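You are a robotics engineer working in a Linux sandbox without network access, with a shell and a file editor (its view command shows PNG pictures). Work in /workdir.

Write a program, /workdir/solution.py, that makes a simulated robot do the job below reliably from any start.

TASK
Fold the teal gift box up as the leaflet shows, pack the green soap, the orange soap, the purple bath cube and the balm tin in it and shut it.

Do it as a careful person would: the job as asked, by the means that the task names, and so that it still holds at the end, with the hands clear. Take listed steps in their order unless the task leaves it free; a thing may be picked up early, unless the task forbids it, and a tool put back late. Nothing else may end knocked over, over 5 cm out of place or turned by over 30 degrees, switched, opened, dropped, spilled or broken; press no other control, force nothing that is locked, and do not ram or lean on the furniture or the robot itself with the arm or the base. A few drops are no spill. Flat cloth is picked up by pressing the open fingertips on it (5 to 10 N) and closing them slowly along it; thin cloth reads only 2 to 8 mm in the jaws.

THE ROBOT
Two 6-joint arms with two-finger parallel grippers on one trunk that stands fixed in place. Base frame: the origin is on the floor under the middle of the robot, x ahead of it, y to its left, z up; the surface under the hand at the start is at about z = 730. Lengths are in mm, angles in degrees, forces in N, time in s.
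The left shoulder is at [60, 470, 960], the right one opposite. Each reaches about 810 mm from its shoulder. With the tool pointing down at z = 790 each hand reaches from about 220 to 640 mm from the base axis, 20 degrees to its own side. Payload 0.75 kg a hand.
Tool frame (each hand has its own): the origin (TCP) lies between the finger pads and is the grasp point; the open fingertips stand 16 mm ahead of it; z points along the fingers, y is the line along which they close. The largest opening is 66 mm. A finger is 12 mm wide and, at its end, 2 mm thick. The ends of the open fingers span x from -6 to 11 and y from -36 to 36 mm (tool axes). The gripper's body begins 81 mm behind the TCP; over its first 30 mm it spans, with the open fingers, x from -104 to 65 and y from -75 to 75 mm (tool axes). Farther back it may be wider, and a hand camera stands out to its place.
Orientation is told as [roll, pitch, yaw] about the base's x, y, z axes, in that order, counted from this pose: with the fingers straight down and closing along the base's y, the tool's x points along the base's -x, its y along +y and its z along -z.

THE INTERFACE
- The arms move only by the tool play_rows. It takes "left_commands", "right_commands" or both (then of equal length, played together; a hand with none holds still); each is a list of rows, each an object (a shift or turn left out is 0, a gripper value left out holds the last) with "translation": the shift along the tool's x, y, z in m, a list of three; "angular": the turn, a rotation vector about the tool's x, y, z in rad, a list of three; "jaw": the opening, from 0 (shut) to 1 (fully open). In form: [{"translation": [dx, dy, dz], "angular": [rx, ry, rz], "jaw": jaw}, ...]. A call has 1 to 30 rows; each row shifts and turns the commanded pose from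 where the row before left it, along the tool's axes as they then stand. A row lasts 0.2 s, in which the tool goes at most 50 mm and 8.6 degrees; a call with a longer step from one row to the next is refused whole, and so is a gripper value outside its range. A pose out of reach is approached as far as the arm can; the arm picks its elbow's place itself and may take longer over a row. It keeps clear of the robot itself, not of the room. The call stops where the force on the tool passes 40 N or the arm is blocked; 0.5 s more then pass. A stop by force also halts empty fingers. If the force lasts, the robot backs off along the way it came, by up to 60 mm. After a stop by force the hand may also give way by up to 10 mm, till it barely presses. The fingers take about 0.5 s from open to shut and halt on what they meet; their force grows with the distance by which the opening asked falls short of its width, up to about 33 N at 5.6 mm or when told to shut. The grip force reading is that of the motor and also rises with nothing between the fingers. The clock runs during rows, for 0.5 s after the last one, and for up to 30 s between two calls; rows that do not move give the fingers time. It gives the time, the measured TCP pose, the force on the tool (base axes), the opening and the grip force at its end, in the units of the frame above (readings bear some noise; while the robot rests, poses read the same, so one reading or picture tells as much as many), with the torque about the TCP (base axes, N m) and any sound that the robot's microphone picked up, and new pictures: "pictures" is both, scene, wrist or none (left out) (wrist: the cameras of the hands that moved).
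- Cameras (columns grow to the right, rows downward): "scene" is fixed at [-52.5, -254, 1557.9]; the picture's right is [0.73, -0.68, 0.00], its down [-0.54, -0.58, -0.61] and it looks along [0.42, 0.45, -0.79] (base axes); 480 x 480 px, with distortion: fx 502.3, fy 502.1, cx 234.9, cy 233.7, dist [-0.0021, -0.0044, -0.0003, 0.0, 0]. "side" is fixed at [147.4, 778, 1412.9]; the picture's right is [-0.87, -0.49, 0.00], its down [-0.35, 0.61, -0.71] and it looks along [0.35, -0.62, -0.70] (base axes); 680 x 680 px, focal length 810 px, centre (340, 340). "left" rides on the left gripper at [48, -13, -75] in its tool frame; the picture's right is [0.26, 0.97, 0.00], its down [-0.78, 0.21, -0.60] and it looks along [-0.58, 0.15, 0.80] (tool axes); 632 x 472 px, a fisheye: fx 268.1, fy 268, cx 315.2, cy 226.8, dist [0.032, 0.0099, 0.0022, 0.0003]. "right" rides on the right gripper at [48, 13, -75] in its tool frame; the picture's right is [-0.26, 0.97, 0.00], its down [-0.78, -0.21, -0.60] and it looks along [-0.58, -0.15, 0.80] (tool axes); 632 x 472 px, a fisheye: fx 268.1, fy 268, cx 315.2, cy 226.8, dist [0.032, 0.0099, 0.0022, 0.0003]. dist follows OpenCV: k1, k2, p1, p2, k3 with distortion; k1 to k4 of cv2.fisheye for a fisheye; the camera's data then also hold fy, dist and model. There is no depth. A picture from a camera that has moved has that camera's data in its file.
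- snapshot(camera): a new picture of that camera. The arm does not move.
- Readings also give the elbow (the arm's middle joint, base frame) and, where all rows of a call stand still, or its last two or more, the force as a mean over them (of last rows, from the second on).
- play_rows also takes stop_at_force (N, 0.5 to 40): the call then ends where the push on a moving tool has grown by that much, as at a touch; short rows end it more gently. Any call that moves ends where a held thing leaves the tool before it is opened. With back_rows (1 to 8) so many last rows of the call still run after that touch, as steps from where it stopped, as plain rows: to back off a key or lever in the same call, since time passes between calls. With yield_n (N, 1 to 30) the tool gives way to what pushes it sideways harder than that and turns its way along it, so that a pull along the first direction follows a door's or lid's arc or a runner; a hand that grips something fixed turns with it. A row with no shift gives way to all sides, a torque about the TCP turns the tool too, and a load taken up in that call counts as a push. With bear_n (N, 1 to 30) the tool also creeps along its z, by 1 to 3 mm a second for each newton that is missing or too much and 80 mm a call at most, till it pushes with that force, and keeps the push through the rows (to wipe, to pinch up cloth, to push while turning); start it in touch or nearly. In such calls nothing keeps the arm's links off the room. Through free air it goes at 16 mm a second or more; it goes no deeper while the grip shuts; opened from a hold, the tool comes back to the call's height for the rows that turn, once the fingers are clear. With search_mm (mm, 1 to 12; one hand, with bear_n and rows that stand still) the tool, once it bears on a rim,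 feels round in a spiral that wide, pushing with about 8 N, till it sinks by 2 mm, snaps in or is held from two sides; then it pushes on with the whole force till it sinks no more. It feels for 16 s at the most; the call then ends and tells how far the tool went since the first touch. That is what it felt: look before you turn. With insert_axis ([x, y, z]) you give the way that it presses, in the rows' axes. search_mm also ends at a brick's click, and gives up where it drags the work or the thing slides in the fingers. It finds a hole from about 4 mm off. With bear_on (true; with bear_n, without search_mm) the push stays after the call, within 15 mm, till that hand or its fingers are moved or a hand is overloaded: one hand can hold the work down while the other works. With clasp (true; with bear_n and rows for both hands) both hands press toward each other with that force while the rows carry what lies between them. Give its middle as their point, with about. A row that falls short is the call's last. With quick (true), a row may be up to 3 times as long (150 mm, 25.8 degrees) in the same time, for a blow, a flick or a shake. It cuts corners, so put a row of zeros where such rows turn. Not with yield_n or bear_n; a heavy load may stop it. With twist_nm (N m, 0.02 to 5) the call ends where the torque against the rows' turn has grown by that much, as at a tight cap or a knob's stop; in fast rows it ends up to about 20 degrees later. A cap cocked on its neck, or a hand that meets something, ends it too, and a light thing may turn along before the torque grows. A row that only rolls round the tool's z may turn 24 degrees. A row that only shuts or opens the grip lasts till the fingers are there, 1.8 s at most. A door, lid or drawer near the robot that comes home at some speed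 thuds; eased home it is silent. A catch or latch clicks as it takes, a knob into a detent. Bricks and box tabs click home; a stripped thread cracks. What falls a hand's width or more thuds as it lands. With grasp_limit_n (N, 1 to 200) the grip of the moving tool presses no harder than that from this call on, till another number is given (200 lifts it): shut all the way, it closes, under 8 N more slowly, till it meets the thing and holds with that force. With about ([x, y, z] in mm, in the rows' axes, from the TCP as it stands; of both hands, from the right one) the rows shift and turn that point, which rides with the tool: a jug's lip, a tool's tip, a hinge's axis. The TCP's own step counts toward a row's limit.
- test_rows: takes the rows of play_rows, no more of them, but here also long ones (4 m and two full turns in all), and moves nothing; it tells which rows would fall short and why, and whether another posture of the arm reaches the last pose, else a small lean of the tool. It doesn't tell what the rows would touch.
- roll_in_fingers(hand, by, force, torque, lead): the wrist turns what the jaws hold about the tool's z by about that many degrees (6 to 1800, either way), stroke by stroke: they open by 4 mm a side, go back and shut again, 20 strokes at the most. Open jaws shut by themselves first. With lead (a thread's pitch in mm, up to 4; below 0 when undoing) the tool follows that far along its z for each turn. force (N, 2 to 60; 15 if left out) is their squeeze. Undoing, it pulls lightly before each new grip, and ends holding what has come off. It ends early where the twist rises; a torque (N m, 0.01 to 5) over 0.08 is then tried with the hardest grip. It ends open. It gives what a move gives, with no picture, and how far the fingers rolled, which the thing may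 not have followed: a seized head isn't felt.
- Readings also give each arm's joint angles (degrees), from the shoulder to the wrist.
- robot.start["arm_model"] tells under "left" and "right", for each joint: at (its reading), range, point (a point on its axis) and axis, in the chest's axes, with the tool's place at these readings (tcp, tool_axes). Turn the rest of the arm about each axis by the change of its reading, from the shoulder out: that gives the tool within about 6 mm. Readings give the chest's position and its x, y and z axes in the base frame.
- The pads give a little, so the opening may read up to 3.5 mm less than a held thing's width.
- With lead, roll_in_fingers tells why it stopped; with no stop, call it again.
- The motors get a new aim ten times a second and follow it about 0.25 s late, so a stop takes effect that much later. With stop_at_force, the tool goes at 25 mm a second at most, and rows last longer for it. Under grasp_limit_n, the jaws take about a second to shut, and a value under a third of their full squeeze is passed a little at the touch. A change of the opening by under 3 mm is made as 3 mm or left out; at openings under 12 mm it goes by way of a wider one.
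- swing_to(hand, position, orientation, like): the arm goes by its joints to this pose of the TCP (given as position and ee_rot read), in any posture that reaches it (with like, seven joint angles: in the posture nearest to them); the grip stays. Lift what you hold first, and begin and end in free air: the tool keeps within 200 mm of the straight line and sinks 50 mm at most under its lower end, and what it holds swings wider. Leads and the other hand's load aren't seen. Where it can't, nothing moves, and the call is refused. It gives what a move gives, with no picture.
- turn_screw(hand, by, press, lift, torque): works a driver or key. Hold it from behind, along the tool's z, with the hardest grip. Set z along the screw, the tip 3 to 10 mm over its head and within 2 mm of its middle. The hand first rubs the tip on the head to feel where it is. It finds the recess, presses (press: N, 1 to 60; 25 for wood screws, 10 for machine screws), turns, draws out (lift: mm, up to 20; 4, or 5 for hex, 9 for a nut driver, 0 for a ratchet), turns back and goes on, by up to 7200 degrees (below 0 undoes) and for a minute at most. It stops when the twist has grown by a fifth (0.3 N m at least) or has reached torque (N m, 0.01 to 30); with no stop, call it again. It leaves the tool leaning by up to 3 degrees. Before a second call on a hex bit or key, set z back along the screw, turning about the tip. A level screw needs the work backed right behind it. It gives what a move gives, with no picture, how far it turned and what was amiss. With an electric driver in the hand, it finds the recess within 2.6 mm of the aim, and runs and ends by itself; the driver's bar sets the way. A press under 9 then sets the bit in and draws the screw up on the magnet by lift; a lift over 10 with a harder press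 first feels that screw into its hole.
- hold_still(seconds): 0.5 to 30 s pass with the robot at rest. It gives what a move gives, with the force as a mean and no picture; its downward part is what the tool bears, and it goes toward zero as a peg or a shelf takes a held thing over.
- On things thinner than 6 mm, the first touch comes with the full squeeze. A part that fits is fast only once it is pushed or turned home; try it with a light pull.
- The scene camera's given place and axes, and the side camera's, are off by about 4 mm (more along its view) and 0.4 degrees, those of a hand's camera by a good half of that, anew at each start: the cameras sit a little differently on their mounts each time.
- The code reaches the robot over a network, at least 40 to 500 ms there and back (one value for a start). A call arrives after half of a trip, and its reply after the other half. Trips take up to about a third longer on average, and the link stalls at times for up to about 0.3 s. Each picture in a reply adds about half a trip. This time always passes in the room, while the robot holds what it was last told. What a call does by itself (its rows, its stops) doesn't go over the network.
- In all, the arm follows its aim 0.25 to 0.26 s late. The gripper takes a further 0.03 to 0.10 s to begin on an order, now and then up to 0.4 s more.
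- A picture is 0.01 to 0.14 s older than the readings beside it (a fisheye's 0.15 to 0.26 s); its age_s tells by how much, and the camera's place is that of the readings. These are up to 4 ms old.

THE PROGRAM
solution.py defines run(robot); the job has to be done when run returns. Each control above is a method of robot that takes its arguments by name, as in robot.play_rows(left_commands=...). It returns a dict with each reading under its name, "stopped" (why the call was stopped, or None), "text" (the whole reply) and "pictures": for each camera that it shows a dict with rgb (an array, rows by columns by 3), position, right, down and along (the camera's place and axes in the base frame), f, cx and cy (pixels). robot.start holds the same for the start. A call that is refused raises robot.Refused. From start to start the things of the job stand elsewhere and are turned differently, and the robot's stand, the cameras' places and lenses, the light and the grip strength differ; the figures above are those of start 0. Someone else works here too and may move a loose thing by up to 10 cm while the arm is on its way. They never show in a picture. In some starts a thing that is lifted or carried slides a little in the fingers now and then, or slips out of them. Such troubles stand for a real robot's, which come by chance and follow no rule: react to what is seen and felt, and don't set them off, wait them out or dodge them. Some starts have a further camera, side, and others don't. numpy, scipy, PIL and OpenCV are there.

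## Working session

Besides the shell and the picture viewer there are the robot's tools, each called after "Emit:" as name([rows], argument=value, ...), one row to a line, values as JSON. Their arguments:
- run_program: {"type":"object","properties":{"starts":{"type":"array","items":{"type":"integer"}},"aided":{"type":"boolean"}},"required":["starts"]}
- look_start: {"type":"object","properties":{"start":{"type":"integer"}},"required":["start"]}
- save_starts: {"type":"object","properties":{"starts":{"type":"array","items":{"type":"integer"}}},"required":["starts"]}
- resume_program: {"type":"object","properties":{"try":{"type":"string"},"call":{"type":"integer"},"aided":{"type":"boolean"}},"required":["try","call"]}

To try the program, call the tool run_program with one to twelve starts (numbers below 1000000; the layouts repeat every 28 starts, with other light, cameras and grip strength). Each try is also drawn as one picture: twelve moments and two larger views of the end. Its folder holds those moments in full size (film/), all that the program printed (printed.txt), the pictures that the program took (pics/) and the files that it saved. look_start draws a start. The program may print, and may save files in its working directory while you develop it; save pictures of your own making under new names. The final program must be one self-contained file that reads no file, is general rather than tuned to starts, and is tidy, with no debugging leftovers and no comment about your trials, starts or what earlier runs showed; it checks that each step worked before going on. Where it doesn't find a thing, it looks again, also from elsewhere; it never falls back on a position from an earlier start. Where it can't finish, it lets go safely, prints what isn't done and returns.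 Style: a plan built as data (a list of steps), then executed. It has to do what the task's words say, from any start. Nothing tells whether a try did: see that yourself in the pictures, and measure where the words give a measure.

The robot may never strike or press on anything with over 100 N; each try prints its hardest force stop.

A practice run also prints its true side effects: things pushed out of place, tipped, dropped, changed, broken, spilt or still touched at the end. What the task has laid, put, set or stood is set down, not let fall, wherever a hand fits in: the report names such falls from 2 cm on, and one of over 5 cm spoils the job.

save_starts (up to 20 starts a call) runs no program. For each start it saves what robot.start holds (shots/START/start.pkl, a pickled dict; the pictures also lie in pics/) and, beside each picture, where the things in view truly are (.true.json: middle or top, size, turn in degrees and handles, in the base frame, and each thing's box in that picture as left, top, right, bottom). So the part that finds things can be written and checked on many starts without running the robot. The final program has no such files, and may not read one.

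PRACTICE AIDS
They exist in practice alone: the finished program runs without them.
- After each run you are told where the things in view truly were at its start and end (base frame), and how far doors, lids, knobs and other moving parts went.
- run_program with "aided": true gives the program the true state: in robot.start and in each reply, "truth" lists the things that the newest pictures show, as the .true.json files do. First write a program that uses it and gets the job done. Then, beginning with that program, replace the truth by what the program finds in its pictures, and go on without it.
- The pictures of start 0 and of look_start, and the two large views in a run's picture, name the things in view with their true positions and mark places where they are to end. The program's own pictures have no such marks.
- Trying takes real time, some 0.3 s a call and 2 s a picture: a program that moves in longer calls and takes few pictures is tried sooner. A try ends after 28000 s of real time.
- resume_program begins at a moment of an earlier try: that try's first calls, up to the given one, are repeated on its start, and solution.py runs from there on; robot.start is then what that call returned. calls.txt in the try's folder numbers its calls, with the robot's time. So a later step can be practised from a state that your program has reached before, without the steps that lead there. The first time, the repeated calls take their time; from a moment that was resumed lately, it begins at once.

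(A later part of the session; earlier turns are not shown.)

```bash
cd /workdir; python3 dev/tr.py 053_10 | cut -c1-200; echo; python3 dev/tr.py 053_6 | tail -22 | cut -c1-220
```

```text
0 ## find the blank | @0 0 0
10 ## lift a side | @429 146 178
26 ## lift a side | rs=7 @427 148 177
42 ## lift a side | rs=12 @431 143 177
58 ## right side | rs=22 @438 142 177
88 ## left side | rs=85 @410 235 0
103 ## left side | ls=18 @412 231 0
118 ## three ears | ls=85 @412 233 0
132 look r acquaint_right:1252 0.87 @354 215 1 err[-0.6 -1.3 0.9] MISS
138 look r hold>approach 0.83 ls=98/85 @354 215 1 err[-1.3 -1.2 0.8] MISS
153 look l turn_ear>approach 0.84 ls=98/85 rbe=84/87 @354 214 1 err[-1.4 -3.4 0.7] MISS
163 look l turn_ear>approach 0.57 LOST ls=98/85 rfe=84/87~34 @354 214 1 err[-4.4 -3.4 0.7]
176 ## the last ear | ls=84 lbe=84/88 @355 215 0
196 ## front | lfe=87/88 @358 215 -0
213 ## front | @357 223 -1
227 ## front | iw=6 @357 232 -1
241 ## front | iw=15 @357 242 -2
255 ## front | iw=22 @357 252 -2
286 ## front | fw=26/27 @339 200 -0
298 ## front | fw=19 iw=75/78~3 @337 201 0
338 ## right lid wing | rs=90 ls=92/90 rfe=89 fw=90 wt=90/95 iw=90/84 @336 146 -0
364 ## right lid wing | wt=90/95 rlw=14 @425 180 2
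379 ## right lid wing | wt=90/95 iw=90/84 rlw=22 @418 171 4
393 ## left lid wing | rfe=83/90 wt=90/95 iw=90/84 rlw=88 @419 177 4
409 ## left lid wing | rfe=83/90 wt=90/95 iw=90/84 llw=14 @421 175 2
424 ## left lid wing | rfe=83/90 wt=90/95 iw=90/84 llw=22 @426 172 0
440 ## left lid wing | llw=86 @427 174 0
456 ## left lid wing | wt=90/95 @442 169 -1
471 ## left lid wing | @455 168 -2
486 ## left lid wing | @469 165 -3
513 ## lid flap | wt=90/95 @442 173 0
527 ## lid flap | rfe=83/90 wt=90/95 iw=90/84 flap=14 @440 172 -0
541 ## lid flap | rfe=83/90 wt=90/95 iw=90/84 flap=23 @442 157 0
555 ## raise the back wall | flap=56 @444 152 0
557 look l carry>pinch>approach 0.50 LOST rfe=83/90 wt=90/95 iw=90/84 @444 152 0 err[-3.2 -1.2 -0.5]
589 ## balm tin | rfe=83/90 wt=90/95 iw=90/84 bw=39 @341 115 0
610 ## balm tin | rfe=83/90 wt=90/95 iw=90/84 @343 117 -0
625 ## purple bath cube | rfe=83/90 wt=90/95 iw=90/84 @348 118 -0
647 ## orange soap | wt=90/95 iw=90/84 @349 118 -1
666 ## orange soap | rfe=83/90 wt=90/95 iw=90/84 @348 117 -0
669 FAILED Failed("the orange soap isn't where it was") ['pack:1919', 'take:1867']
673 ## orange soap | wt=90/95 @350 120 -0
695 ## green soap | rfe=83/90 wt=90/95 iw=90/84 @348 120 -2
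715 ## shut the lid | rfe=83/90 wt=90/95 iw=90/84 @346 119 -2
751 ## end rfe=83/90 wt=90/95 iw=90/84 bw=88 lid=91/93 flap=88~3 @341 183 1

587 look l pack:1928 0.86 rs=91 rfe=79/90 iw=-0/88 @345 118 -0 err[5.1 4.4 0.9] MISS
587 ## purple bath cube | rfe=79/90 iw=-0/88 @345 118 -0
607 look r pack:1928 0.72 iw=-0/88 @343 119 -0 err[2.8 4.7 0.8] MISS
607 ## orange soap | iw=-0/88 @343 119 -0
626 look r pack:1928 0.70 rfe=79/90 iw=-0/88 @343 119 0 err[3.4 5. 1.1] MISS
626 ## orange soap | rfe=79/90 iw=-0/88 @343 119 0
640 look r pack:1928 0.75 rfe=79/90 iw=-1/88 @343 119 0 err[3.3 5. 1.1] MISS
640 ## orange soap | rfe=79/90 iw=-1/88 @343 119 0
654 look r pack:1928 0.71 rfe=79/90 iw=-1/88 @343 119 0 err[3.2 5. 1.1] MISS
654 ## orange soap | rfe=79/90 iw=-1/88 @343 119 0
670 look r pack:1928 0.74 rfe=79/90 iw=-1/88 @344 119 0 err[3.6 5. 1.1] MISS
670 ## orange soap | rfe=79/90 iw=-1/88 @344 119 0
685 look r pack:1928 0.74 rfe=79/90 iw=-1/88 @343 119 0 err[3.2 5. 1.1] MISS
685 ## orange soap | rfe=79/90 iw=-1/88 @343 119 0
699 look r pack:1928 0.76 rfe=80/90 iw=-1/88 @343 119 0 err[3. 5.1 1.1] MISS
699 ## orange soap | rfe=80/90 iw=-1/88 @343 119 0
714 look r pack:1928 0.72 rfe=80/90 iw=-1/88 @343 119 0 err[3.3 5.2 1. ] MISS
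714 ## orange soap | rfe=80/90 iw=-1/88 @343 119 0
728 look r pack:1928 0.75 rfe=80/90 iw=-1/88 @343 119 0 err[3.3 4.9 1.1] MISS
728 ## orange soap | rfe=80/90 iw=-1/88 @343 119 0
742 look r pack:1928 0.71 rfe=80/90 iw=-1/88 @344 119 0 err[3.5 5.1 1. ] MISS
744 ## end rfe=80/90 iw=-1/88 @344 119 0
```

View /workdir/runs/053_start10/film.png

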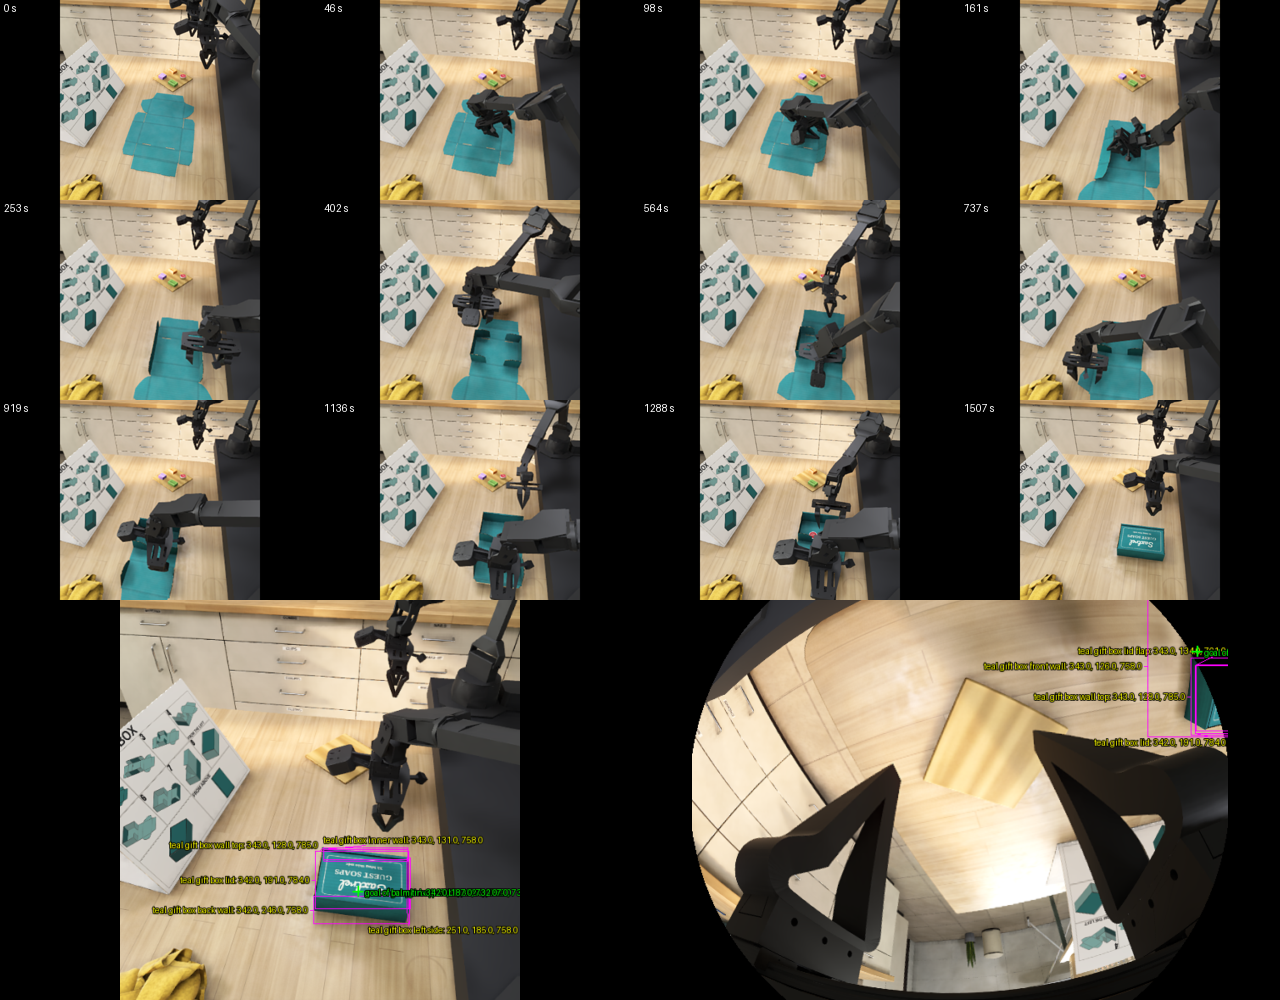

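```bash
cd /workdir; python3 dev/tr.py 053_6 | head -60 | cut -c1-170; cat src/d_world.py
```

```text
0 ## find the blank | @0 0 0
10 ## lift a side | @326 150 -96
25 ## lift a side | rs=15 @328 156 -97
39 ## right side | rs=26~3 @329 166 -98
66 ## left side | rs=87 @409 245 -1
81 ## left side | ls=21 @413 243 -1
95 ## three ears | ls=85 @414 244 -1
152 ## the last ear | rfe=86~4 rbe=87 lbe=86/88 @349 213 0
170 ## front | lfe=88 @351 214 -0
185 ## front | iw=6 @351 220 -1
199 ## front | iw=19 @349 232 -1
230 ## front | fw=26 @341 199 0
242 ## front | fw=19/16 iw=75/81~3 @340 202 -1
262 FAILED Failed('the right hand is held off its place') ['fold_front:1616', 'roll_over:1543', 'check_place:826']
275 ## front | fw=46 wt=-4/2~9 iw=87/81~8 @337 200 -1
312 ## right lid wing | ls=90 fw=90 wt=90 @338 148 -1
338 ## right lid wing | @418 182 -1
358 look l inspect 0.93 iw=57/88~6 rlw=15 @405 182 0 err[4.3 5.9 0. ] MISS
360 look l inspect 0.92 iw=56/88~6 @406 182 0 err[5. 5.5 0.2] MISS
360 ## right lid wing | iw=56/88~6 @406 182 0
377 look l inspect 0.87 iw=56/88~6 rlw=24 @396 173 3 err[0.1 1.1 0.3] MISS
379 look l inspect 0.96 iw=56/88~6 @397 174 3 err[1. 1.6 0.3] MISS
381 look l inspect 0.85 iw=55/88~6 @398 174 3 err[1.5 2.5 0.4] MISS
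383 look l inspect 0.83 iw=55/88~6 @398 175 3 err[1.6 2.7 0.4] MISS
383 ## right lid wing | iw=55/88~6 @398 175 3
385 look l carry>pinch>approach 0.96 iw=55/88~6 @399 174 4 err[2.6 2.1 0.6] MISS
394 look l make_room>inspect 0.84 iw=55/88~6 @424 175 1 err[2.9 2.6 0.5] MISS
396 look l make_room>inspect 0.95 iw=55/88~6 @423 174 1 err[2.4 2.5 0.5] MISS
398 look l make_room>inspect 0.83 iw=54/88~6 @424 175 1 err[2.7 3.2 0.5] MISS
400 look l make_room>inspect 0.91 iw=54/88~6 @424 175 1 err[2.8 3.4 0.6] MISS
414 ## right lid wing | rfe=79/90~4 iw=55~5 rlw=86 @425 179 0
429 look l inspect 0.92 rfe=79/90 iw=56/88~4 rlw=91 @416 177 1 err[2.7 5. 0.8] MISS
429 ## left lid wing | rfe=79/90 iw=56/88~4 @416 177 1
444 look l inspect 0.83 rfe=79/90 iw=56/88~4 llw=16 @416 175 -0 err[1.9 4.3 -0. ] MISS
444 ## left lid wing | rfe=79/90 iw=56/88~4 @416 175 -0
458 look l inspect 0.84 rfe=79/90 iw=55/88~4 llw=35 @422 171 -3 err[2.8 4.1 0.9] MISS
458 ## left lid wing | rfe=79/90 iw=55/88~4 @422 171 -3
475 ## lid flap | llw=87 @427 172 -2
489 look l inspect 0.89 rfe=79/90 iw=-1/88 flap=17 @426 171 -2 err[1.8 3.9 0.6] MISS
489 ## lid flap | rfe=79/90 iw=-1/88 @426 171 -2
504 look l inspect 0.91 rfe=79/90 iw=-2/88 flap=30 @428 158 -3 err[2.8 5.5 0. ] MISS
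504 ## lid flap | rfe=79/90 iw=-2/88 @428 158 -3
520 look l inspect 0.94 rfe=79/90 iw=-2/88 flap=55 @428 151 -3 err[2.3 5. 0.1] MISS
520 ## raise the back wall | rfe=79/90 iw=-2/88 @428 151 -3
522 look l carry>pinch>approach 0.81 rfe=79/90 iw=-1/88 @429 150 -3 err[3.1 4.1 0.1] MISS
531 look l raise_back>make_room>inspect 0.88 rfe=79/90 iw=-1/88 @341 115 0 err[2.4 2.6 0.1] MISS
534 look r hold_front>hold>approach 0.82 rfe=79/90 iw=-0/88 @342 116 -0 err[3.1 3.6 -0. ] MISS
539 look l raise_back>approach 0.96 rfe=79/90 iw=-0/88 @343 117 0 err[2.8 3.9 0. ] MISS
550 look l raise_back>inspect 0.80 iw=-0/88 bw=40 @345 119 -0 err[5. 4.6 0.8] MISS
550 ## balm tin | iw=-0/88 @345 119 -0
570 look r pack:1928 0.84 iw=-0/88 @343 117 -0 err[2.8 3.1 0.7] MISS
570 ## balm tin | iw=-0/88 @343 117 -0
587 look l pack:1928 0.86 rs=91 rfe=79/90 iw=-0/88 @345 118 -0 err[5.1 4.4 0.9] MISS
587 ## purple bath cube | rfe=79/90 iw=-0/88 @345 118 -0
607 look r pack:1928 0.72 iw=-0/88 @343 119 -0 err[2.8 4.7 0.8] MISS
607 ## orange soap | iw=-0/88 @343 119 -0
626 look r pack:1928 0.70 rfe=79/90 iw=-0/88 @343 119 0 err[3.4 5. 1.1] MISS
626 ## orange soap | rfe=79/90 iw=-0/88 @343 119 0
640 look r pack:1928 0.75 rfe=79/90 iw=-1/88 @343 119 0 err[3.3 5. 1.1] MISS
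640 ## orange soap | rfe=79/90 iw=-1/88 @343 119 0
BOX, ANGLES = slice(0, 3), slice(3, 17)
ARM = {"left": slice(17, 34), "right": slice(34, 51)}
FOUND = 0.6  # Share of the box's edges that a picture has to confirm.
ARM_SPREAD = vec(0.8, 0.8, 1, 3, 3, 3, 2, 2, 2, 0.2, 0.2, 0.8, 0.8, 0.8, 0.25, 0.25, 0.25)


def screws(axes, points):
    """Velocity fields of turns by one degree."""
    return np.radians(np.hstack([axes, np.cross(points, axes)]))


SLIDES = np.hstack([np.zeros((3, 3)), np.eye(3)])


def lying(x, y, yaw):
    return shift(x, y, TABLE + CARD / 2) @ turn(Z, yaw)


class World:
    """A Kalman filter over the box's place, its creases and the errors of the arms' readings.

    An arm's error consists of six joint offsets, a shift and a tilt of its foot, and a passing rest.
    """

    def __init__(self, chains):
        self.chains = chains
        self.looks = dict.fromkeys(HANDS, 0)
        self.x = np.zeros(51)
        self.cov = np.diag(np.r_[15, 15, 3, np.full(14, 0.2), ARM_SPREAD, ARM_SPREAD] ** 2)

    def box(self):
        return lying(*self.x[BOX])

    def put(self, pose, mm, degrees):
        """Takes it that the box has been moved to about this pose."""
        self.x[BOX] = *pose[:2, 3], np.degrees(np.arctan2(pose[1, 0], pose[0, 0]))
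        self.loosen(mm, degrees)

    def panels(self):
        return placed_panels(self.box(), self.x[ANGLES])

    def angle(self, panel):
        return self.x[2 + INDEX[panel]]

    def spread(self, panel):
        return np.sqrt(np.diag(self.cov))[2 + INDEX[panel]]

    def unsure(self):
        return [panel for panel in NAMES[1:] if self.spread(panel) > 5]

    def height(self):
        return edge_points(self.panels())[:, 2].max() - TABLE

    def crease(self, panel):
        return self.panels()[PARENT[INDEX[panel]]] @ CREASE[INDEX[panel]]

    def gap(self, points):
        """How near points come to the card."""
        poses = self.panels()
        local = (points - poses[:, None, :3, 3]) @ poses[:, :3, :3]
        outside = (local[..., :2] @ BOUNDS[:, :, :2].transpose(0, 2, 1) + BOUNDS[:, None, :, 2]).max(2)
        return np.hypot(outside.clip(0), local[..., 2]).min()

    def expect(self, panel, angle, spread):
        i = 2 + INDEX[panel]
        self.cov[i, :] = self.cov[:, i] = 0
        self.x[i], self.cov[i, i] = angle, spread ** 2

    def attempt(self, panel, angle, spread):
        """Expects a panel at an angle, without ruling out that it stays as it is."""
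        self.expect(panel, angle, max(spread, abs(angle - self.angle(panel)) / 2.5))

    def doubt(self, degrees, *panels):
        for panel in panels:
            self.cov[2 + INDEX[panel], 2 + INDEX[panel]] += degrees ** 2

    def loosen(self, mm, degrees):
        self.cov[BOX, BOX] += np.diag([mm, mm, degrees]) ** 2

    def arm_moved(self, hand, degrees):
        keep = np.exp(-degrees / 40)
        rest = slice(ARM[hand].start + 11, ARM[hand].stop)
        self.x[rest] *= keep
        self.cov[rest, :] *= keep
        self.cov[:, rest] *= keep
        self.cov[rest, rest] += np.diag(ARM_SPREAD[11:] ** 2) * (1 - keep ** 2)

    def foot(self, hand):
        error = self.x[ARM[hand]]
        return shift(*error[6:9]) @ turn((*error[9:11], 0), about=self.chains[hand].shoulder)

    def tip(self, hand, q):
        """Where the fingertips truly are at these joint readings."""
        error = self.x[ARM[hand]]
        return displaced(self.foot(hand) @ self.chains[hand].forward(q + error[:6])[0], error[11:14], error[14:])

    def joints(self, hand, pose, q=None):
        error = self.x[ARM[hand]]
        plain = inverse(self.foot(hand)) @ displaced(pose, -error[11:14], -error[14:])
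        q, miss = self.chains[hand].solve(plain, None if q is None else q + error[:6])
        return q - error[:6], miss

    def misses(self, hand, q, mount, picture, k, target, normal):
        """How far edge points lie from their targets in the picture, and how that changes with the state."""
        camera, poses = self.tip(hand, q) @ mount, self.panels()
        points = self.edges(camera)[0][k]
        miss, *moved = (((picture.pixels(apply(inverse(camera), points + 0.05 * way)) - target) * normal).sum(1)
                        for way in (0 * X, X, Y, Z))
        gradient = (np.array(moved) - miss).T / 0.05
        creases = np.array([poses[PARENT[i]] @ CREASE[i] for i in range(1, len(NAMES))])
        tip, joints, axes = self.chains[hand].forward(q)
        wrench = np.hstack([np.cross(points, gradient), gradient])
        slopes = np.zeros((len(points), len(self.x)))
        slopes[:, BOX] = wrench @ np.vstack([SLIDES[:2], screws(Z, poses[0, :3, 3])]).T
        slopes[:, ANGLES] = wrench @ screws(creases[:, :3, 0], creases[:, :3, 3]).T * CARRIED[EDGE_OWNERS[k]]
        slopes[:, ARM[hand]] = -wrench @ np.vstack([screws(axes, joints), SLIDES, screws(np.eye(3)[:2], joints[1]),
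                                                    SLIDES, screws(np.eye(3), tip[:3, 3])]).T
        return miss, slopes

    def edges(self, camera):
        """Outline points on the faces turned to the camera, with their directions and outward normals."""
        poses = self.panels()
        points, axes = edge_points(poses), poses[EDGE_OWNERS, :3, :3]
        outward, face = np.einsum("nij,nj->ni", axes, EDGE_NORMALS), axes[:, :, 2]
        points += face * (CARD / 2 * np.sign(((camera[:3, 3] - points) * face).sum(1)))[:, None]
        return points, np.cross(face, outward), outward

    def outline(self, picture, camera):
        """The edge points in view: their numbers, pixels and normals, and whether no card lies behind them."""
        points, along, outward = self.edges(camera)
        poses, axes, eye = self.panels(), camera[:3, :3], camera[:3, 3]
        local = (points - eye) @ axes
        k = np.flatnonzero(picture.shows(local))
        pixels, normal = across(picture, local[k], along[k] @ axes, outward[k] @ axes)
        inside, on, near, far = (cast(poses, eye, picture.rays(pixels + off * normal) @ axes.T) for off in (-3, 0, 3, 6))
        distance, behind = norm(local[k]), np.minimum(near, far).min(0)
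        faced = inside.argmin(0) == EDGE_OWNERS[k]
        keep = (on.min(0) > distance - 4) & np.isfinite(inside.min(0)) & (np.isinf(behind) | faced & (behind > distance + 8))
        return k[keep], pixels[keep], normal[keep], np.isinf(behind[keep])

    def match(self, picture, camera, span):
        """Edge points that the picture shows within span pixels, their places there, and the points that it should show."""
        k, pixels, normal, free = self.outline(picture, camera)
        if not len(k):
            return k, pixels, normal, k
        offsets = np.arange(-span - 3, span + 3.01, 0.5)
        track = pixels[:, None] + offsets[:, None] * normal[:, None]
        card, cyan = sample(picture.card, track), sample(picture.cyan, track)
        i = np.arange(6, len(offsets) - 6)
        fall = (cyan[:, i - 2] - cyan[:, i + 2]) / (np.maximum(cyan[:, i - 2], cyan[:, i + 2]).clip(0) + 15)
        inside, outside = card[:, i - 6] + card[:, i - 4], card[:, i + 6] + card[:, i + 4]
        strength = np.where(free[:, None], fall * (outside < -0.8), np.abs(fall) * (np.abs(outside) > 0.3) * (span < 9))
        score = np.where((inside > 0.8) & (strength > 0.16), np.abs(cyan[:, i - 1] - cyan[:, i + 1]), 0)
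        score = score * np.exp(-0.5 * (offsets[i] / (span + 1)) ** 2)
        best, found = score.argmax(1) + 6, score.max(1) > 1
        target = pixels + normal * (offsets[best] + 0.5 * step_place(cyan, best, 3))[:, None]
        hidden = (card[:, np.abs(offsets) <= 3] == 0).any(1)
        return k[found], target[found], normal[found], k[found | free & ~hidden]

    def search_place(self, picture, camera, spread):
        """Moves the box to where the outline of its well-known panels fits the picture best."""
        k, _, normal, free = self.outline(picture, camera)
        known = ~(CARRIED & (np.sqrt(np.diag(self.cov))[ANGLES] > 5)).any(1)[EDGE_OWNERS[k]] & free
        if known.sum() < 20:
            return
        stride = 1 + known.sum() // 150
        points, normal = self.edges(camera)[0][k[known]][::stride], normal[known][::stride]
        grid = np.stack(np.meshgrid(*[np.linspace(-2.8, 2.8, count) for count in (19, 19, 11)]), -1).reshape(-1, 3)
        moves = grid * spread
        reach = 3 + 0.35 * spread[0] * picture.focus[0] / np.median(norm(points - camera[:3, 3]))
        arms = (points[:, :2] - self.x[:2]) @ (1, 1j)
        flat = arms * np.exp(1j * np.radians(moves[:, 2:])) + ((moves[:, :2] + self.x[:2]) @ (1, 1j))[:, None]
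        pixels = picture.pixels(apply(inverse(camera), np.stack(np.broadcast_arrays(flat.real, flat.imag, points[:, 2]), -1)))
        blurred = cv2.GaussianBlur(picture.card, (0, 0), reach / 2)
        score = (sample(blurred, pixels - reach * normal) - sample(blurred, pixels + reach * normal)).mean(1)
        self.x[BOX] += moves[(score - 0.012 * norm(grid) ** 2).argmax()]

    def search_angle(self, picture, camera, panel):
        """Turns a panel to the angle at which its edges and its area fit the picture best."""
        i, mean, spread = 2 + INDEX[panel], self.angle(panel), self.spread(panel)
        angles = np.arange(np.clip(mean - 3 * spread, -12, 120), np.clip(mean + 3 * spread, 3, 135), 3.0)
        pixels = np.stack(np.meshgrid(*[np.arange(4, size, 7) for size in picture.card.shape[::-1]]), -1).reshape(-1, 2)
        card, rays = picture.card[pixels[:, 1], pixels[:, 0]], picture.rays(pixels) @ camera[:3, :3].T
        moved = CARRIED[:, INDEX[panel] - 1]
        bare = (card != 0) & np.isinf(cast(self.panels(), camera[:3, 3], rays, ~moved)).all(0)
        scores = []
        for angle in angles:
            self.x[i] = angle
            k, _, _, due = self.match(picture, camera, 3)
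            covered = np.isfinite(cast(self.panels(), camera[:3, 3], rays[bare], moved)).any(0)
            scores.append(2 * len(k) - len(due) + 0.25 * card[bare][covered].sum() - 2 * ((angle - mean) / spread) ** 2)
        self.x[i] = angles[np.argmax(scores)]

    def refine(self, hand, q, mount, picture, prior, spans):
        """Fits the whole state to the picture's edges; gives its covariance, the points that fit and those that should."""
        knowledge = np.linalg.inv(self.cov)
        for span in spans:
            k, target, normal, due = self.match(picture, self.tip(hand, q) @ mount, span)
            if len(k) < 12:
                return self.cov, k[:0], due
            for _ in range(2):
                miss, slopes = self.misses(hand, q, mount, picture, k, target, normal)
                weight = 0.2 / (max(0.7, span / 4) ** 2 + miss ** 2)
                total = knowledge + slopes.T @ (slopes * weight[:, None])
                self.x = self.x - np.linalg.solve(total, slopes.T @ (weight * miss) + knowledge @ (self.x - prior))
        return np.linalg.inv(total), k[np.abs(miss) < 1.5], due

    def observe(self, hand, q, mount, picture):
        """Takes in a hand camera's picture, if the box is found in it; gives the share of its edges that fit."""
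        prior, camera = self.x.copy(), self.tip(hand, q) @ mount
        rough = self.looks[hand] < 3
        spread = np.sqrt(np.diag(self.cov)[BOX] + rough * vec(12, 12, 3) ** 2)
        if spread[:2].max() > 2.5:
            self.search_place(picture, camera, np.maximum(spread, (spread[:2].max(), spread[:2].max(), 1)))
        unsure = self.unsure()
        for panel in unsure + unsure[:-1]:
            self.search_angle(picture, camera, panel)
        spans = (30, 20, 12, 6, 3, 3) if rough or spread[0] > 14 else (12, 7, 4, 3, 3)
        cov, fitting, due = self.refine(hand, q, mount, picture, prior, spans)
        share = len(fitting) / max(len(due), 30)
        if share < FOUND:
            self.x = prior
            return share
        self.cov = cov
        self.looks[hand] += 1
        fitting, due = (np.bincount(EDGE_OWNERS[k], minlength=len(NAMES)) for k in (fitting, due))
        self.doubt(30, *(name for name, a, b in list(zip(NAMES, fitting, due))[1:] if b >= 15 and a < 0.12 * b))
        return share

    def foresee(self, hand, q, mount, picture):
        """How many edge points a picture like this one would show from a posture, and the spreads that it would leave."""
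        k, pixels, normal, free = self.outline(picture, self.tip(hand, q) @ mount)
        if free.sum() < 12:
            return 0, np.sqrt(np.diag(self.cov))
        clear = free & (sample(picture.card, pixels[None])[0] != 0)
        slopes = self.misses(hand, q, mount, picture, k[clear], pixels[clear], normal[clear])[1]
        return clear.sum(), np.sqrt(np.diag(np.linalg.inv(np.linalg.inv(self.cov) + 0.05 * slopes.T @ slopes)))
```

```bash
cd /workdir; python3 dev/tr.py 053_8 | cut -c1-190 | grep -v "look.*MISS" | tail -42; python3 dev/tr.py 053_8 | grep MISS | sed -n '1,6p;$p' | cut -c1-190
```

```text
52 ## right side | rs=11 ls=50 @427 237 2
67 ## right side | rs=21 @420 236 2
83 ## left side | rs=87 @421 238 2
97 ## three ears | ls=87 @420 236 2
117 look r hold>approach 0.52 LOST @347 207 -0 err[0.2 1.7 -0. ]
153 ## three ears | rbe=72/87 @345 206 2
171 ## the last ear | rbe=86/88 @343 207 1
189 ## front | lfe=88 @347 208 1
205 ## front | @345 211 0
219 ## front | iw=18 @344 219 -1
234 ## front | @344 226 -1
264 ## front | fw=25 iw=23~3 @342 198 -1
276 ## front | fw=19 iw=82/79~3 @341 200 -2
307 look l press_tabs>approach 0.46 LOST fw=90 wt=55 iw=125 @341 150 -2 err[-1.5 -8. -1.5] TILT7
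321 ## right lid wing | rfe=83/90 wt=90/95 iw=90/84 @343 155 -1
349 ## right lid wing | wt=90/95 iw=-3 rlw=15/17 @424 176 1
365 ## right lid wing | rfe=84/90 wt=90/95 iw=-2/84 @419 168 4
379 ## left lid wing | rfe=84/90 wt=90/95 iw=-2/84 @416 175 4
394 ## left lid wing | rfe=84/90 wt=90/95 iw=-2/84 @419 171 4
409 ## left lid wing | rfe=84/90 wt=90/95 iw=-2/84 @422 170 2
423 ## left lid wing | rfe=84/90 wt=90/95 iw=-2/84 @425 167 1
439 ## left lid wing | rfe=84/90 wt=90/95 iw=-2/84 @427 165 1
457 ## lid flap | rfe=84/90 wt=90/95 iw=-2/84 @439 163 0
474 ## lid flap | rfe=83/90 wt=90/95 iw=-2/84 @440 161 0
490 ## raise the back wall | rfe=83/90 wt=90/95 iw=-2/84 @440 153 0
520 look l raise_back>inspect 0.57 LOST rfe=84/90 wt=90/95 iw=-1/84 bw=36/-1~14 @342 110 1 err[2.5 25.3 -0.8]
522 ## raise the back wall | rfe=84/90 wt=90/95 iw=-1/84 @341 86 1
552 look l raise_back>inspect 0.56 LOST rfe=84/90 wt=90/95 iw=-1/84 bw=36/-1~14 @344 118 -0 err[2. 27.8 -1. ]
554 ## raise the back wall | rfe=84/90 wt=90/95 iw=-1/84 bw=4/-1 flap=54/49 @344 89 1
584 ## balm tin | rfe=84/90 wt=90/95 iw=-1/84 lid=15/10 @345 120 -0
604 ## balm tin | rfe=84/90 wt=90/95 iw=-1/84 @343 119 -0
619 ## purple bath cube | rfe=84/90 wt=90/95 iw=-1/84 @344 120 -0
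639 ## orange soap | wt=90/95 iw=-1/84 @342 120 0
658 ## orange soap | rfe=84/90 wt=90/95 iw=-1/84 @341 121 0
672 ## orange soap | rfe=84/90 wt=90/95 iw=-1/84 @341 120 1
686 ## orange soap | rfe=84/90 wt=90/95 iw=-1/84 @341 120 1
700 ## orange soap | rfe=84/90 wt=90/95 iw=-1/84 @341 121 1
714 ## orange soap | rfe=84/90 wt=90/95 iw=-1/84 @341 121 1
728 ## orange soap | rfe=84/90 wt=90/95 iw=-1/84 @341 120 1
742 ## orange soap | rfe=84/90 wt=90/95 iw=-1/84 @341 121 1
756 ## orange soap | rfe=84/90 wt=90/95 iw=-1/84 @341 120 0
772 ## end rfe=84/90 wt=90/95 iw=-1/84 @341 121 1
132 look l turn_ear>approach 0.71 rbe=72/87 @343 205 1 err[-3.4 -0.3 0.9] MISS
142 look l turn_ear>approach 0.80 rfe=84/86~34 rbe=72/87 @343 207 1 err[1.5 -0.3 -0.7] MISS
152 look l inspect 0.92 rfe=88~3 rbe=72/87 lbe=85/88 @345 206 2 err[2.9 -0.7 -0.4] MISS
155 look r hold>approach 0.66 rbe=71/87 @345 208 1 err[3.6 1.1 -1.4] MISS
160 look l turn_ear>approach 0.94 rbe=71/87 @342 208 1 err[0.8 0.5 -0.7] MISS
365 look l inspect 0.87 rfe=84/90 wt=90/95 iw=-2/84 rlw=22 @419 168 4 err[1.1 -3.2 -0.7] MISS
770 look r pack:1928 0.87 ls=91 rfe=84/90 wt=90/95 iw=-1/84 @341 121 1 err[-1.7 0.5 0.5] MISS
```

```bash
cd /workdir; python3 dev/tr.py 053_7 | cut -c1-190 | grep -v "look.*MISS" | tail -48
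```

```text
251 ## front | fw=24 @340 201 -1
264 ## front | fw=18 iw=77~3 @336 203 -1
296 look l press_tabs>approach 0.79 rs=90 fw=89/90 wt=56/52 iw=125 @334 155 -0 err[-2.6 -0.3 -0. ] TILT3
307 ## right lid wing | ls=90 wt=90 iw=90/88 @334 154 -0
332 ## right lid wing | rlw=14 @416 179 1
349 ## right lid wing | rlw=18 @406 172 3
356 FAILED Failed("a pose is out of the left arm's reach") ['stand_up:1383', 'bend:1351', 'follow:817', 'postures:797']
360 ## right lid wing | rlw=48 @402 167 8
386 ## right lid wing | rlw=86 @426 179 -0
403 ## left lid wing | iw=113/88 @419 177 0
421 ## left lid wing | iw=113/88 @418 176 -1
429 FAILED Failed("the jaws didn't shut on the card") ['stand_up:1383', 'bend:1348', 'pinch:1123', 'grip_card']
433 look l inspect 0.50 LOST iw=113/88 llw=19/32 @416 174 -0 err[-22. 5.9 2.6]
437 look l inspect 0.59 LOST rs=91~30 iw=112/88 @441 172 -2 err[3. 4.4 0.9]
439 ## left lid wing | iw=112/88 @440 172 -2
444 look l bend>pinch>settle 0.43 LOST llw=20/32 @439 171 -2 err[0.6 3.2 0.8]
454 ## left lid wing | llw=84 @440 175 -2
470 ## lid flap | @450 172 -2
485 ## lid flap | iw=112/88 @449 169 -3
499 ## lid flap | iw=112/88 @450 170 -3
501 look l lever>approach 0.00 LOST flap=8/29 @450 170 -3 err[-1.1 19.9 0.3]
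517 ## lid flap | iw=112/88 @451 161 -3
519 look l lever>approach 0.00 LOST flap=12/36 @451 161 -3 err[-0.5 20.7 0.3]
535 ## lid flap | iw=112/88 @450 146 -3
537 look l lever>approach 0.00 LOST flap=17/44~3 @450 146 -3 err[-0.3 20.1 0. ]
541 look l lever>approach 0.33 LOST flap=18/44 @448 132 -3 err[-1.6 6.1 -0.3]
544 look l lever>settle 0.59 LOST flap=18/44 @448 132 -3 err[-1.6 6.1 -0.3]
553 ## lid flap | iw=112/88 @451 132 -3
555 look l bend>pinch>approach 0.00 LOST flap=18/46~3 @451 132 -3 err[-0.2 20.1 0.1]
559 look l bend>pinch>approach 0.26 LOST flap=19/46 @450 118 -3 err[-1.3 6.2 -0.1]
562 look l bend>pinch>settle 0.00 LOST flap=19/43 @450 118 -3 err[-1.3 6.2 -0.1]
571 ## raise the back wall | flap=48 @448 107 -3
603 ## balm tin | iw=96/88 @341 120 -1
623 ## balm tin | iw=96/88 @340 117 -0
638 ## purple bath cube | iw=96/88 @344 119 -0
658 ## orange soap | iw=96/88 @343 118 -0
677 ## orange soap | iw=95/88 @341 117 -0
693 ## green soap | iw=95/88 @345 118 -0
713 ## shut the lid | iw=95/88 @343 117 -0
738 FAILED Failed('the left hand is held off its place') ['shut_lid:1720', 'tuck_flap:1700', 'check_place:826']
745 ## shut the lid | bw=44/46 lid=37/35 flap=55 @344 184 -0
768 ## shut the lid | iw=95/88 bw=48 lid=47 flap=27/24 @346 200 -1
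780 FAILED Failed('the left hand is held off its place') ['shut_lid:1720', 'tuck_flap:1700', 'check_place:826']
787 look l inspect 0.15 LOST bw=55/51~15 lid=45/50~18 flap=45/28~15 @345 199 -0 err[2.7 85.5 76.5]
789 look l inspect 0.22 LOST iw=95/89 bw=55~17 lid=45/50~20 flap=45/28~17 @345 199 -0 err[2.7 85.5 76.5]
791 look l inspect 0.15 LOST bw=55/51~19 lid=45/50~21 flap=45/28~19 @345 199 -0 err[2.7 85.5 76.5]
793 look l inspect 0.08 LOST bw=55/51~20 lid=45/50~23 flap=45/28~20 @345 199 -0 err[2.7 85.5 76.5]
793 ## end bw=55/51~22 lid=45/50~24 flap=45/28~22 @345 199 -0
```

```bash
cd /workdir; python3 dev/tr.py 053_7 720 793 | cut -c1-210; echo; python3 dev/tr.py 053_10 724 751 | cut -c1-210
```

```text
720 L carry>pinch>grip_card 1 [90 0 32][0 0 -90] e[-1 0 -1] F[-5 4 4] w0.8
721 L tuck_flap>make_room>carry:1200 7 [85 64 34][0 0 -89] e[-2 -2 -1] F[11 -9 -5] w0.8
722 L make_room>carry>release 2 [91 0 34][0 0 -90] e[-2 -2 -1] F[10 -9 -4] w25.8
723 L make_room>carry>withdraw 8 [92 3 178][0 0 -90] e[-1 1 -2] F[-1 1 -6] w25.8
724 L make_room>inspect>tr 9 [0 130 192][0 0 -91] e[0 -2 2] F[9 -6 1] w65.8
725 look l tuck_flap>make_room>inspect 0.92 @342 183 1 moved[2.1 2.4 0.4] err[1.7 2.9 -0.1]
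726 L tuck_flap>park>tr 16 [-9 248 198][0 0 -1] e[-1 1 -2] F[4 -1 -1] w65.8
727 R hold>app 30 [-74 -56 98][-45 -12 172] e[1 -2 -1] F[-4 -9 3] w66.0
728 R hold>app 1 [-74 -56 98][-45 -12 172] e[1 -1 -1] F[-4 -9 4] w66.0
729 look r hold_front>hold>approach 0.93 iw=95/88 @341 181 1 moved[-0.6 -2. 0. ] err[1.1 0.9 -0.1]
730 R tuck_flap>hold_front>hold:1080 1 [-73 -53 99][-45 -12 172] e[1 -1 0] F[-3 -9 4] w0.0
731 R hold_front>hold>settle 6 [-75 -55 64][-45 -12 172] e[0 0 -1] F[2 2 4] w0.0
732 R tuck_flap>hold_front>hold:1082 4 [-76 -57 54][-44 -11 172] e[-1 -3 -3] F[-1 -5 15] w0.0
733 L shut_lid>tuck_flap>tr 16 [62 238 77][-50 0 0] e[-2 1 0] F[1 1 4] w0.0
734 L shut_lid>tuck_flap:1689 5 [62 193 87][-50 0 0] e[-1 0 -1] F[9 3 -7] w0.0
735 L shut_lid>tuck_flap:1693 23 [63 1 104][-44 0 0] e[0 0 0] F[-7 5 4] w0.0
736 L shut_lid>tuck_flap:1695 5 [63 -18 121][-44 0 0] e[0 1 -3] F[0 1 -6] w58.0
737 L shut_lid>tuck_flap:1697 16 [63 -18 102][5 0 0] e[0 -2 0] F[-8 7 1] w36.0
738 L shut_lid>tuck_flap:1699 9 [63 -32 81][28 -1 0] e[0 -4 12] F[-10 11 16] w36.8
738 FAILED Failed('the left hand is held off its place') ['shut_lid:1720', 'tuck_flap:1700', 'check_place:826']
739 L let_go:1963 3 [63 -31 76][28 0 0] e[-1 1 -5] F[2 -2 -3] w54.8
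740 L let_go>withdraw 6 [64 -45 158][28 -1 0] e[1 -2 -2] F[-1 2 -5] w54.8
741 R let_go:1963 3 [-77 -58 50][-44 -11 172] e[-1 -1 -4] F[1 2 -3] w18.0
742 R let_go>withdraw 7 [-73 -77 158][-44 -11 171] e[2 -2 -2] F[0 0 -6] w18.0
743 R park>tr 30 [-38 -469 200][0 0 -1] e[1 1 0] F[8 6 -2] w66.0
744 L inspect>tr 20 [80 51 221][0 0 -91] e[1 -1 0] F[10 -9 2] w65.7
745 look l inspect 0.84 bw=44/46 lid=37/35 flap=55 @344 184 -0 moved[2.9 3.1 -1.1] err[2. 1. 0.8]
745 ## shut the lid | @344 184 -0
746 L tuck_flap>park>tr 17 [-15 246 198][0 0 0] e[0 0 -1] F[1 0 5] w65.7
747 R hold>app 30 [-74 -56 99][-45 -12 172] e[1 -1 0] F[-4 -9 4] w66.0
748 look r hold_front>hold>approach 0.82 iw=95/88 @343 183 -0 moved[-1. -0.9 -0.1] err[1.1 0.1 0.8]
749 R tuck_flap>hold_front>hold:1080 1 [-73 -54 98][-45 -12 172] e[1 0 -1] F[-6 -10 3] w0.0
750 R hold_front>hold>settle 6 [-76 -56 64][-45 -12 172] e[-1 -1 0] F[-1 -4 3] w0.0
751 R tuck_flap>hold_front>hold:1082 4 [-78 -63 38][-43 -12 172] e[-3 -9 -19] F[1 0 4] w0.0
752 L shut_lid>tuck_flap>tr 15 [62 168 122][-50 0 0] e[-1 2 -2] F[2 1 3] w0.0
753 L shut_lid>tuck_flap:1689 5 [61 117 126][-50 0 0] e[-2 0 0] F[10 1 -4] w0.0
754 L shut_lid>tuck_flap:1693 14 [61 1 104][-44 0 0] e[-2 0 -1] F[-7 5 4] w0.0
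755 L shut_lid>tuck_flap:1695 5 [62 -18 122][-44 0 0] e[-1 1 -2] F[-2 2 -6] w57.8
756 L shut_lid>tuck_flap:1697 16 [62 -17 103][5 0 0] e[-1 -1 1] F[-9 8 0] w36.0
757 L shut_lid>tuck_flap:1699 9 [62 -28 70][28 0 0] e[-1 0 2] F[-8 11 2] w36.0
758 R shut_lid>tuck_flap>withdraw 7 [-70 -89 116][-45 -12 172] e[3 2 -3] F[2 5 -6] w0.0
759 L shut_lid>tuck_flap:1702 10 [62 -35 86][-21 0 0] e[-1 0 1] F[10 -8 -2] w47.9
760 R tuck_flap>park>tr 30 [-31 -473 200][0 0 0] e[0 1 0] F[8 6 -1] w65.8
761 R tuck_flap>park>tr 1 [-31 -473 200][0 0 0] e[0 0 0] F[7 5 -1] w65.8
762 L shut_lid>tuck_flap:1704 8 [61 -37 58][-4 0 0] e[-2 3 2] F[-9 10 9] w48.3
763 L shut_lid>withdraw 9 [62 -40 212][-4 0 0] e[-1 0 -2] F[0 0 -7] w48.0
765 L shut_lid>hover>tr 5 [47 -50 213][0 0 0] e[-1 0 -1] F[-9 10 -3] w66.0
767 L shut_lid>inspect>tr 16 [0 52 224][0 0 -90] e[0 0 3] F[9 -8 2] w66.0
768 look l shut_lid>inspect 0.84 iw=95/88 bw=48 lid=47 flap=27/24 @346 200 -1 moved[2.4 16.5 -0.4] err[2.5 1.6 0.4]
768 ## shut the lid | iw=95/88 @346 200 -1
769 L tuck_flap>park>tr 17 [-19 231 202][0 0 1] e[-1 1 2] F[-1 -1 4] w66.0
770 R hold>app 30 [-74 -56 99][-44 -12 172] e[1 -1 0] F[-5 -10 4] w65.8
771 look r hold_front>hold>approach 0.94 iw=95/88 @345 199 -0 moved[-0.8 -1. 0.1] err[1.7 0.5 0.5]
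772 R tuck_flap>hold_front>hold:1080 1 [-73 -52 100][-45 -12 172] e[1 1 0] F[-6 -11 4] w0.0
773 R hold_front>hold>settle 6 [-75 -55 63][-45 -12 172] e[0 0 -2] F[0 -3 4] w0.0
774 R tuck_flap>hold_front>hold:1082 4 [-76 -55 55][-44 -12 172] e[-1 -1 -2] F[-4 -10 16] w0.0
775 L shut_lid>tuck_flap>tr 16 [63 140 127][-49 0 0] e[-1 1 -1] F[3 0 5] w0.0
776 L shut_lid>tuck_flap:1689 5 [63 90 125][-49 0 0] e[0 -1 -1] F[6 1 1] w0.0
777 L shut_lid>tuck_flap:1693 11 [82 9 123][-46 -2 3] e[19 7 19] F[-4 15 21] w0.0
778 L shut_lid>tuck_flap:1695 5 [62 -18 121][-44 0 0] e[-1 1 -2] F[-1 1 -5] w57.8
779 L shut_lid>tuck_flap:1697 16 [63 -15 102][5 0 0] e[0 1 0] F[-7 9 0] w35.2
780 L shut_lid>tuck_flap:1699 9 [77 -20 83][28 -2 1] e[14 8 15] F[-1 15 15] w33.9
780 FAILED Failed('the left hand is held off its place') ['shut_lid:1720', 'tuck_flap:1700', 'check_place:826']
781 L let_go:1963 3 [75 -21 80][28 -2 1] e[-2 -1 -3] F[0 0 -2] w51.9
782 L let_go>withdraw 6 [77 -31 159][28 -2 1] e[1 0 0] F[-1 1 -6] w51.9
783 R let_go:1963 3 [-82 -59 36][-42 -12 172] e[1 1 1] F[-4 -8 1] w18.0
784 R let_go>withdraw 8 [-79 -77 157][-42 -12 172] e[2 0 -3] F[0 1 -5] w18.0
785 R park>tr 28 [-29 -488 199][0 0 0] e[1 1 0] F[7 6 -2] w65.8
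786 L inspect>tr 20 [81 53 222][0 0 -89] e[1 1 1] F[11 -8 2] w65.8
787 look l inspect 0.15 LOST bw=55/51~15 lid=45/50~18 flap=45/28~15 @345 199 -0 moved[0. 0. 0.] err[2.7 85.5 76.5]
788 L inspect>tr 10 [-80 52 251][0 0 -90] e[0 0 0] F[8 -6 3] w65.8
789 look l inspect 0.22 LOST iw=95/89 bw=55~17 lid=45/50~20 flap=45/28~17 @345 199 -0 moved[0. 0. 0.] err[2.7 85.5 76.5]
790 L inspect>tr 28 [78 66 259][0 0 91] e[-1 -2 0] F[-10 5 -3] w65.8
791 look l inspect 0.15 LOST bw=55/51~19 lid=45/50~21 flap=45/28~19 @345 199 -0 moved[0. 0. 0.] err[2.7 85.5 76.5]
792 L inspect>tr 7 [0 67 261][0 0 90] e[0 -1 2] F[9 -6 4] w65.8
793 look l inspect 0.08 LOST bw=55/51~20 lid=45/50~23 flap=45/28~20 @345 199 -0 moved[0. 0. 0.] err[2.7 85.5 76.5]
793 ## end bw=55/51~22 lid=45/50~24 flap=45/28~22 @345 199 -0

724 L make_room>carry>release 2 [91 0 34][0 0 -90] e[-2 1 -1] F[9 -8 -5] w25.9
725 L make_room>carry>withdraw 8 [93 1 176][0 0 -91] e[1 1 0] F[0 0 -5] w25.9
726 L make_room>inspect>tr 8 [83 133 183][0 0 -90] e[3 1 -4] F[10 -6 0] w65.9
727 look l tuck_flap>make_room>inspect 0.88 wt=90/95 @342 185 1 moved[1.8 1.7 0.5] err[0.5 1.6 0.7]
728 L tuck_flap>park>tr 16 [-8 246 200][0 0 -1] e[0 1 1] F[8 -4 1] w65.9
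729 R hold>app 30 [-74 -55 96][-45 -12 172] e[1 0 -2] F[-5 -10 3] w65.9
730 R hold>app 1 [-74 -54 97][-45 -12 172] e[1 0 -2] F[-5 -10 2] w65.9
731 look r hold_front>hold>approach 0.84 rfe=83/90 wt=90/95 iw=90/84 @342 183 1 moved[0.5 -2. 0. ] err[1. -0.3 0.8]
732 R tuck_flap>hold_front>hold:1080 1 [-74 -51 98][-45 -11 172] e[1 1 -2] F[-2 -3 3] w0.0
733 R hold_front>hold>settle 6 [-75 -56 64][-45 -12 172] e[0 -2 0] F[2 2 3] w0.0
734 R tuck_flap>hold_front>hold:1082 4 [-75 -58 56][-44 -12 172] e[0 -3 -1] F[-6 -10 17] w0.0
735 L shut_lid>tuck_flap>tr 16 [63 240 70][-50 1 0] e[0 1 -2] F[-8 -3 4] w0.0
736 L shut_lid>tuck_flap:1689 5 [62 195 83][-50 0 0] e[-1 -1 0] F[8 2 -7] w0.0
737 L shut_lid>tuck_flap:1693 23 [63 1 106][-44 0 0] e[0 0 2] F[-8 5 4] w0.0
738 L shut_lid>tuck_flap:1695 5 [62 -17 123][-44 0 0] e[-1 1 0] F[1 1 -5] w58.5
739 L shut_lid>tuck_flap:1697 16 [62 -19 104][5 0 0] e[-1 -3 2] F[-7 7 2] w35.9
740 L shut_lid>tuck_flap:1699 9 [62 -31 71][28 0 0] e[-1 -3 3] F[-9 10 2] w35.9
741 R shut_lid>tuck_flap>withdraw 7 [-70 -89 117][-45 -12 172] e[3 1 -2] F[2 5 -6] w0.0 !! None {'right hand out of reach, approached as far as the arm can': 'row 7 (row 7: the arm would meet the other arm; sho
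742 L shut_lid>tuck_flap:1702 10 [62 -35 85][-21 0 0] e[-1 -1 0] F[10 -8 -4] w47.7
743 R tuck_flap>park>tr 30 [-38 -470 211][2 -1 -1] e[0 2 12] F[8 6 0] w65.9
744 R tuck_flap>park>tr 1 [-39 -470 211][2 -1 -1] e[0 2 12] F[7 3 -1] w65.9
745 L shut_lid>tuck_flap:1704 8 [61 -39 55][-4 0 0] e[-2 1 -1] F[-7 8 3] w47.7
746 L shut_lid>withdraw 9 [62 -43 214][-4 0 -1] e[-1 -3 0] F[0 0 -6] w47.7
748 L shut_lid>hover>tr 5 [49 -52 213][0 0 -1] e[1 -1 -1] F[-8 10 -2] w65.9
750 L shut_lid>inspect>tr 7 [-32 -60 161][0 0 -1] e[0 0 2] F[8 -11 -1] w65.9
751 look l shut_lid>inspect 0.89 rfe=83/90 wt=90/95 iw=90/84 bw=88 lid=91/93 flap=88~3 @341 183 1 moved[-1.1 0.5 -0.1] err[-1.1 -2.9 0.7]
751 ## end rfe=83/90 wt=90/95 iw=90/84 @341 183 1
```

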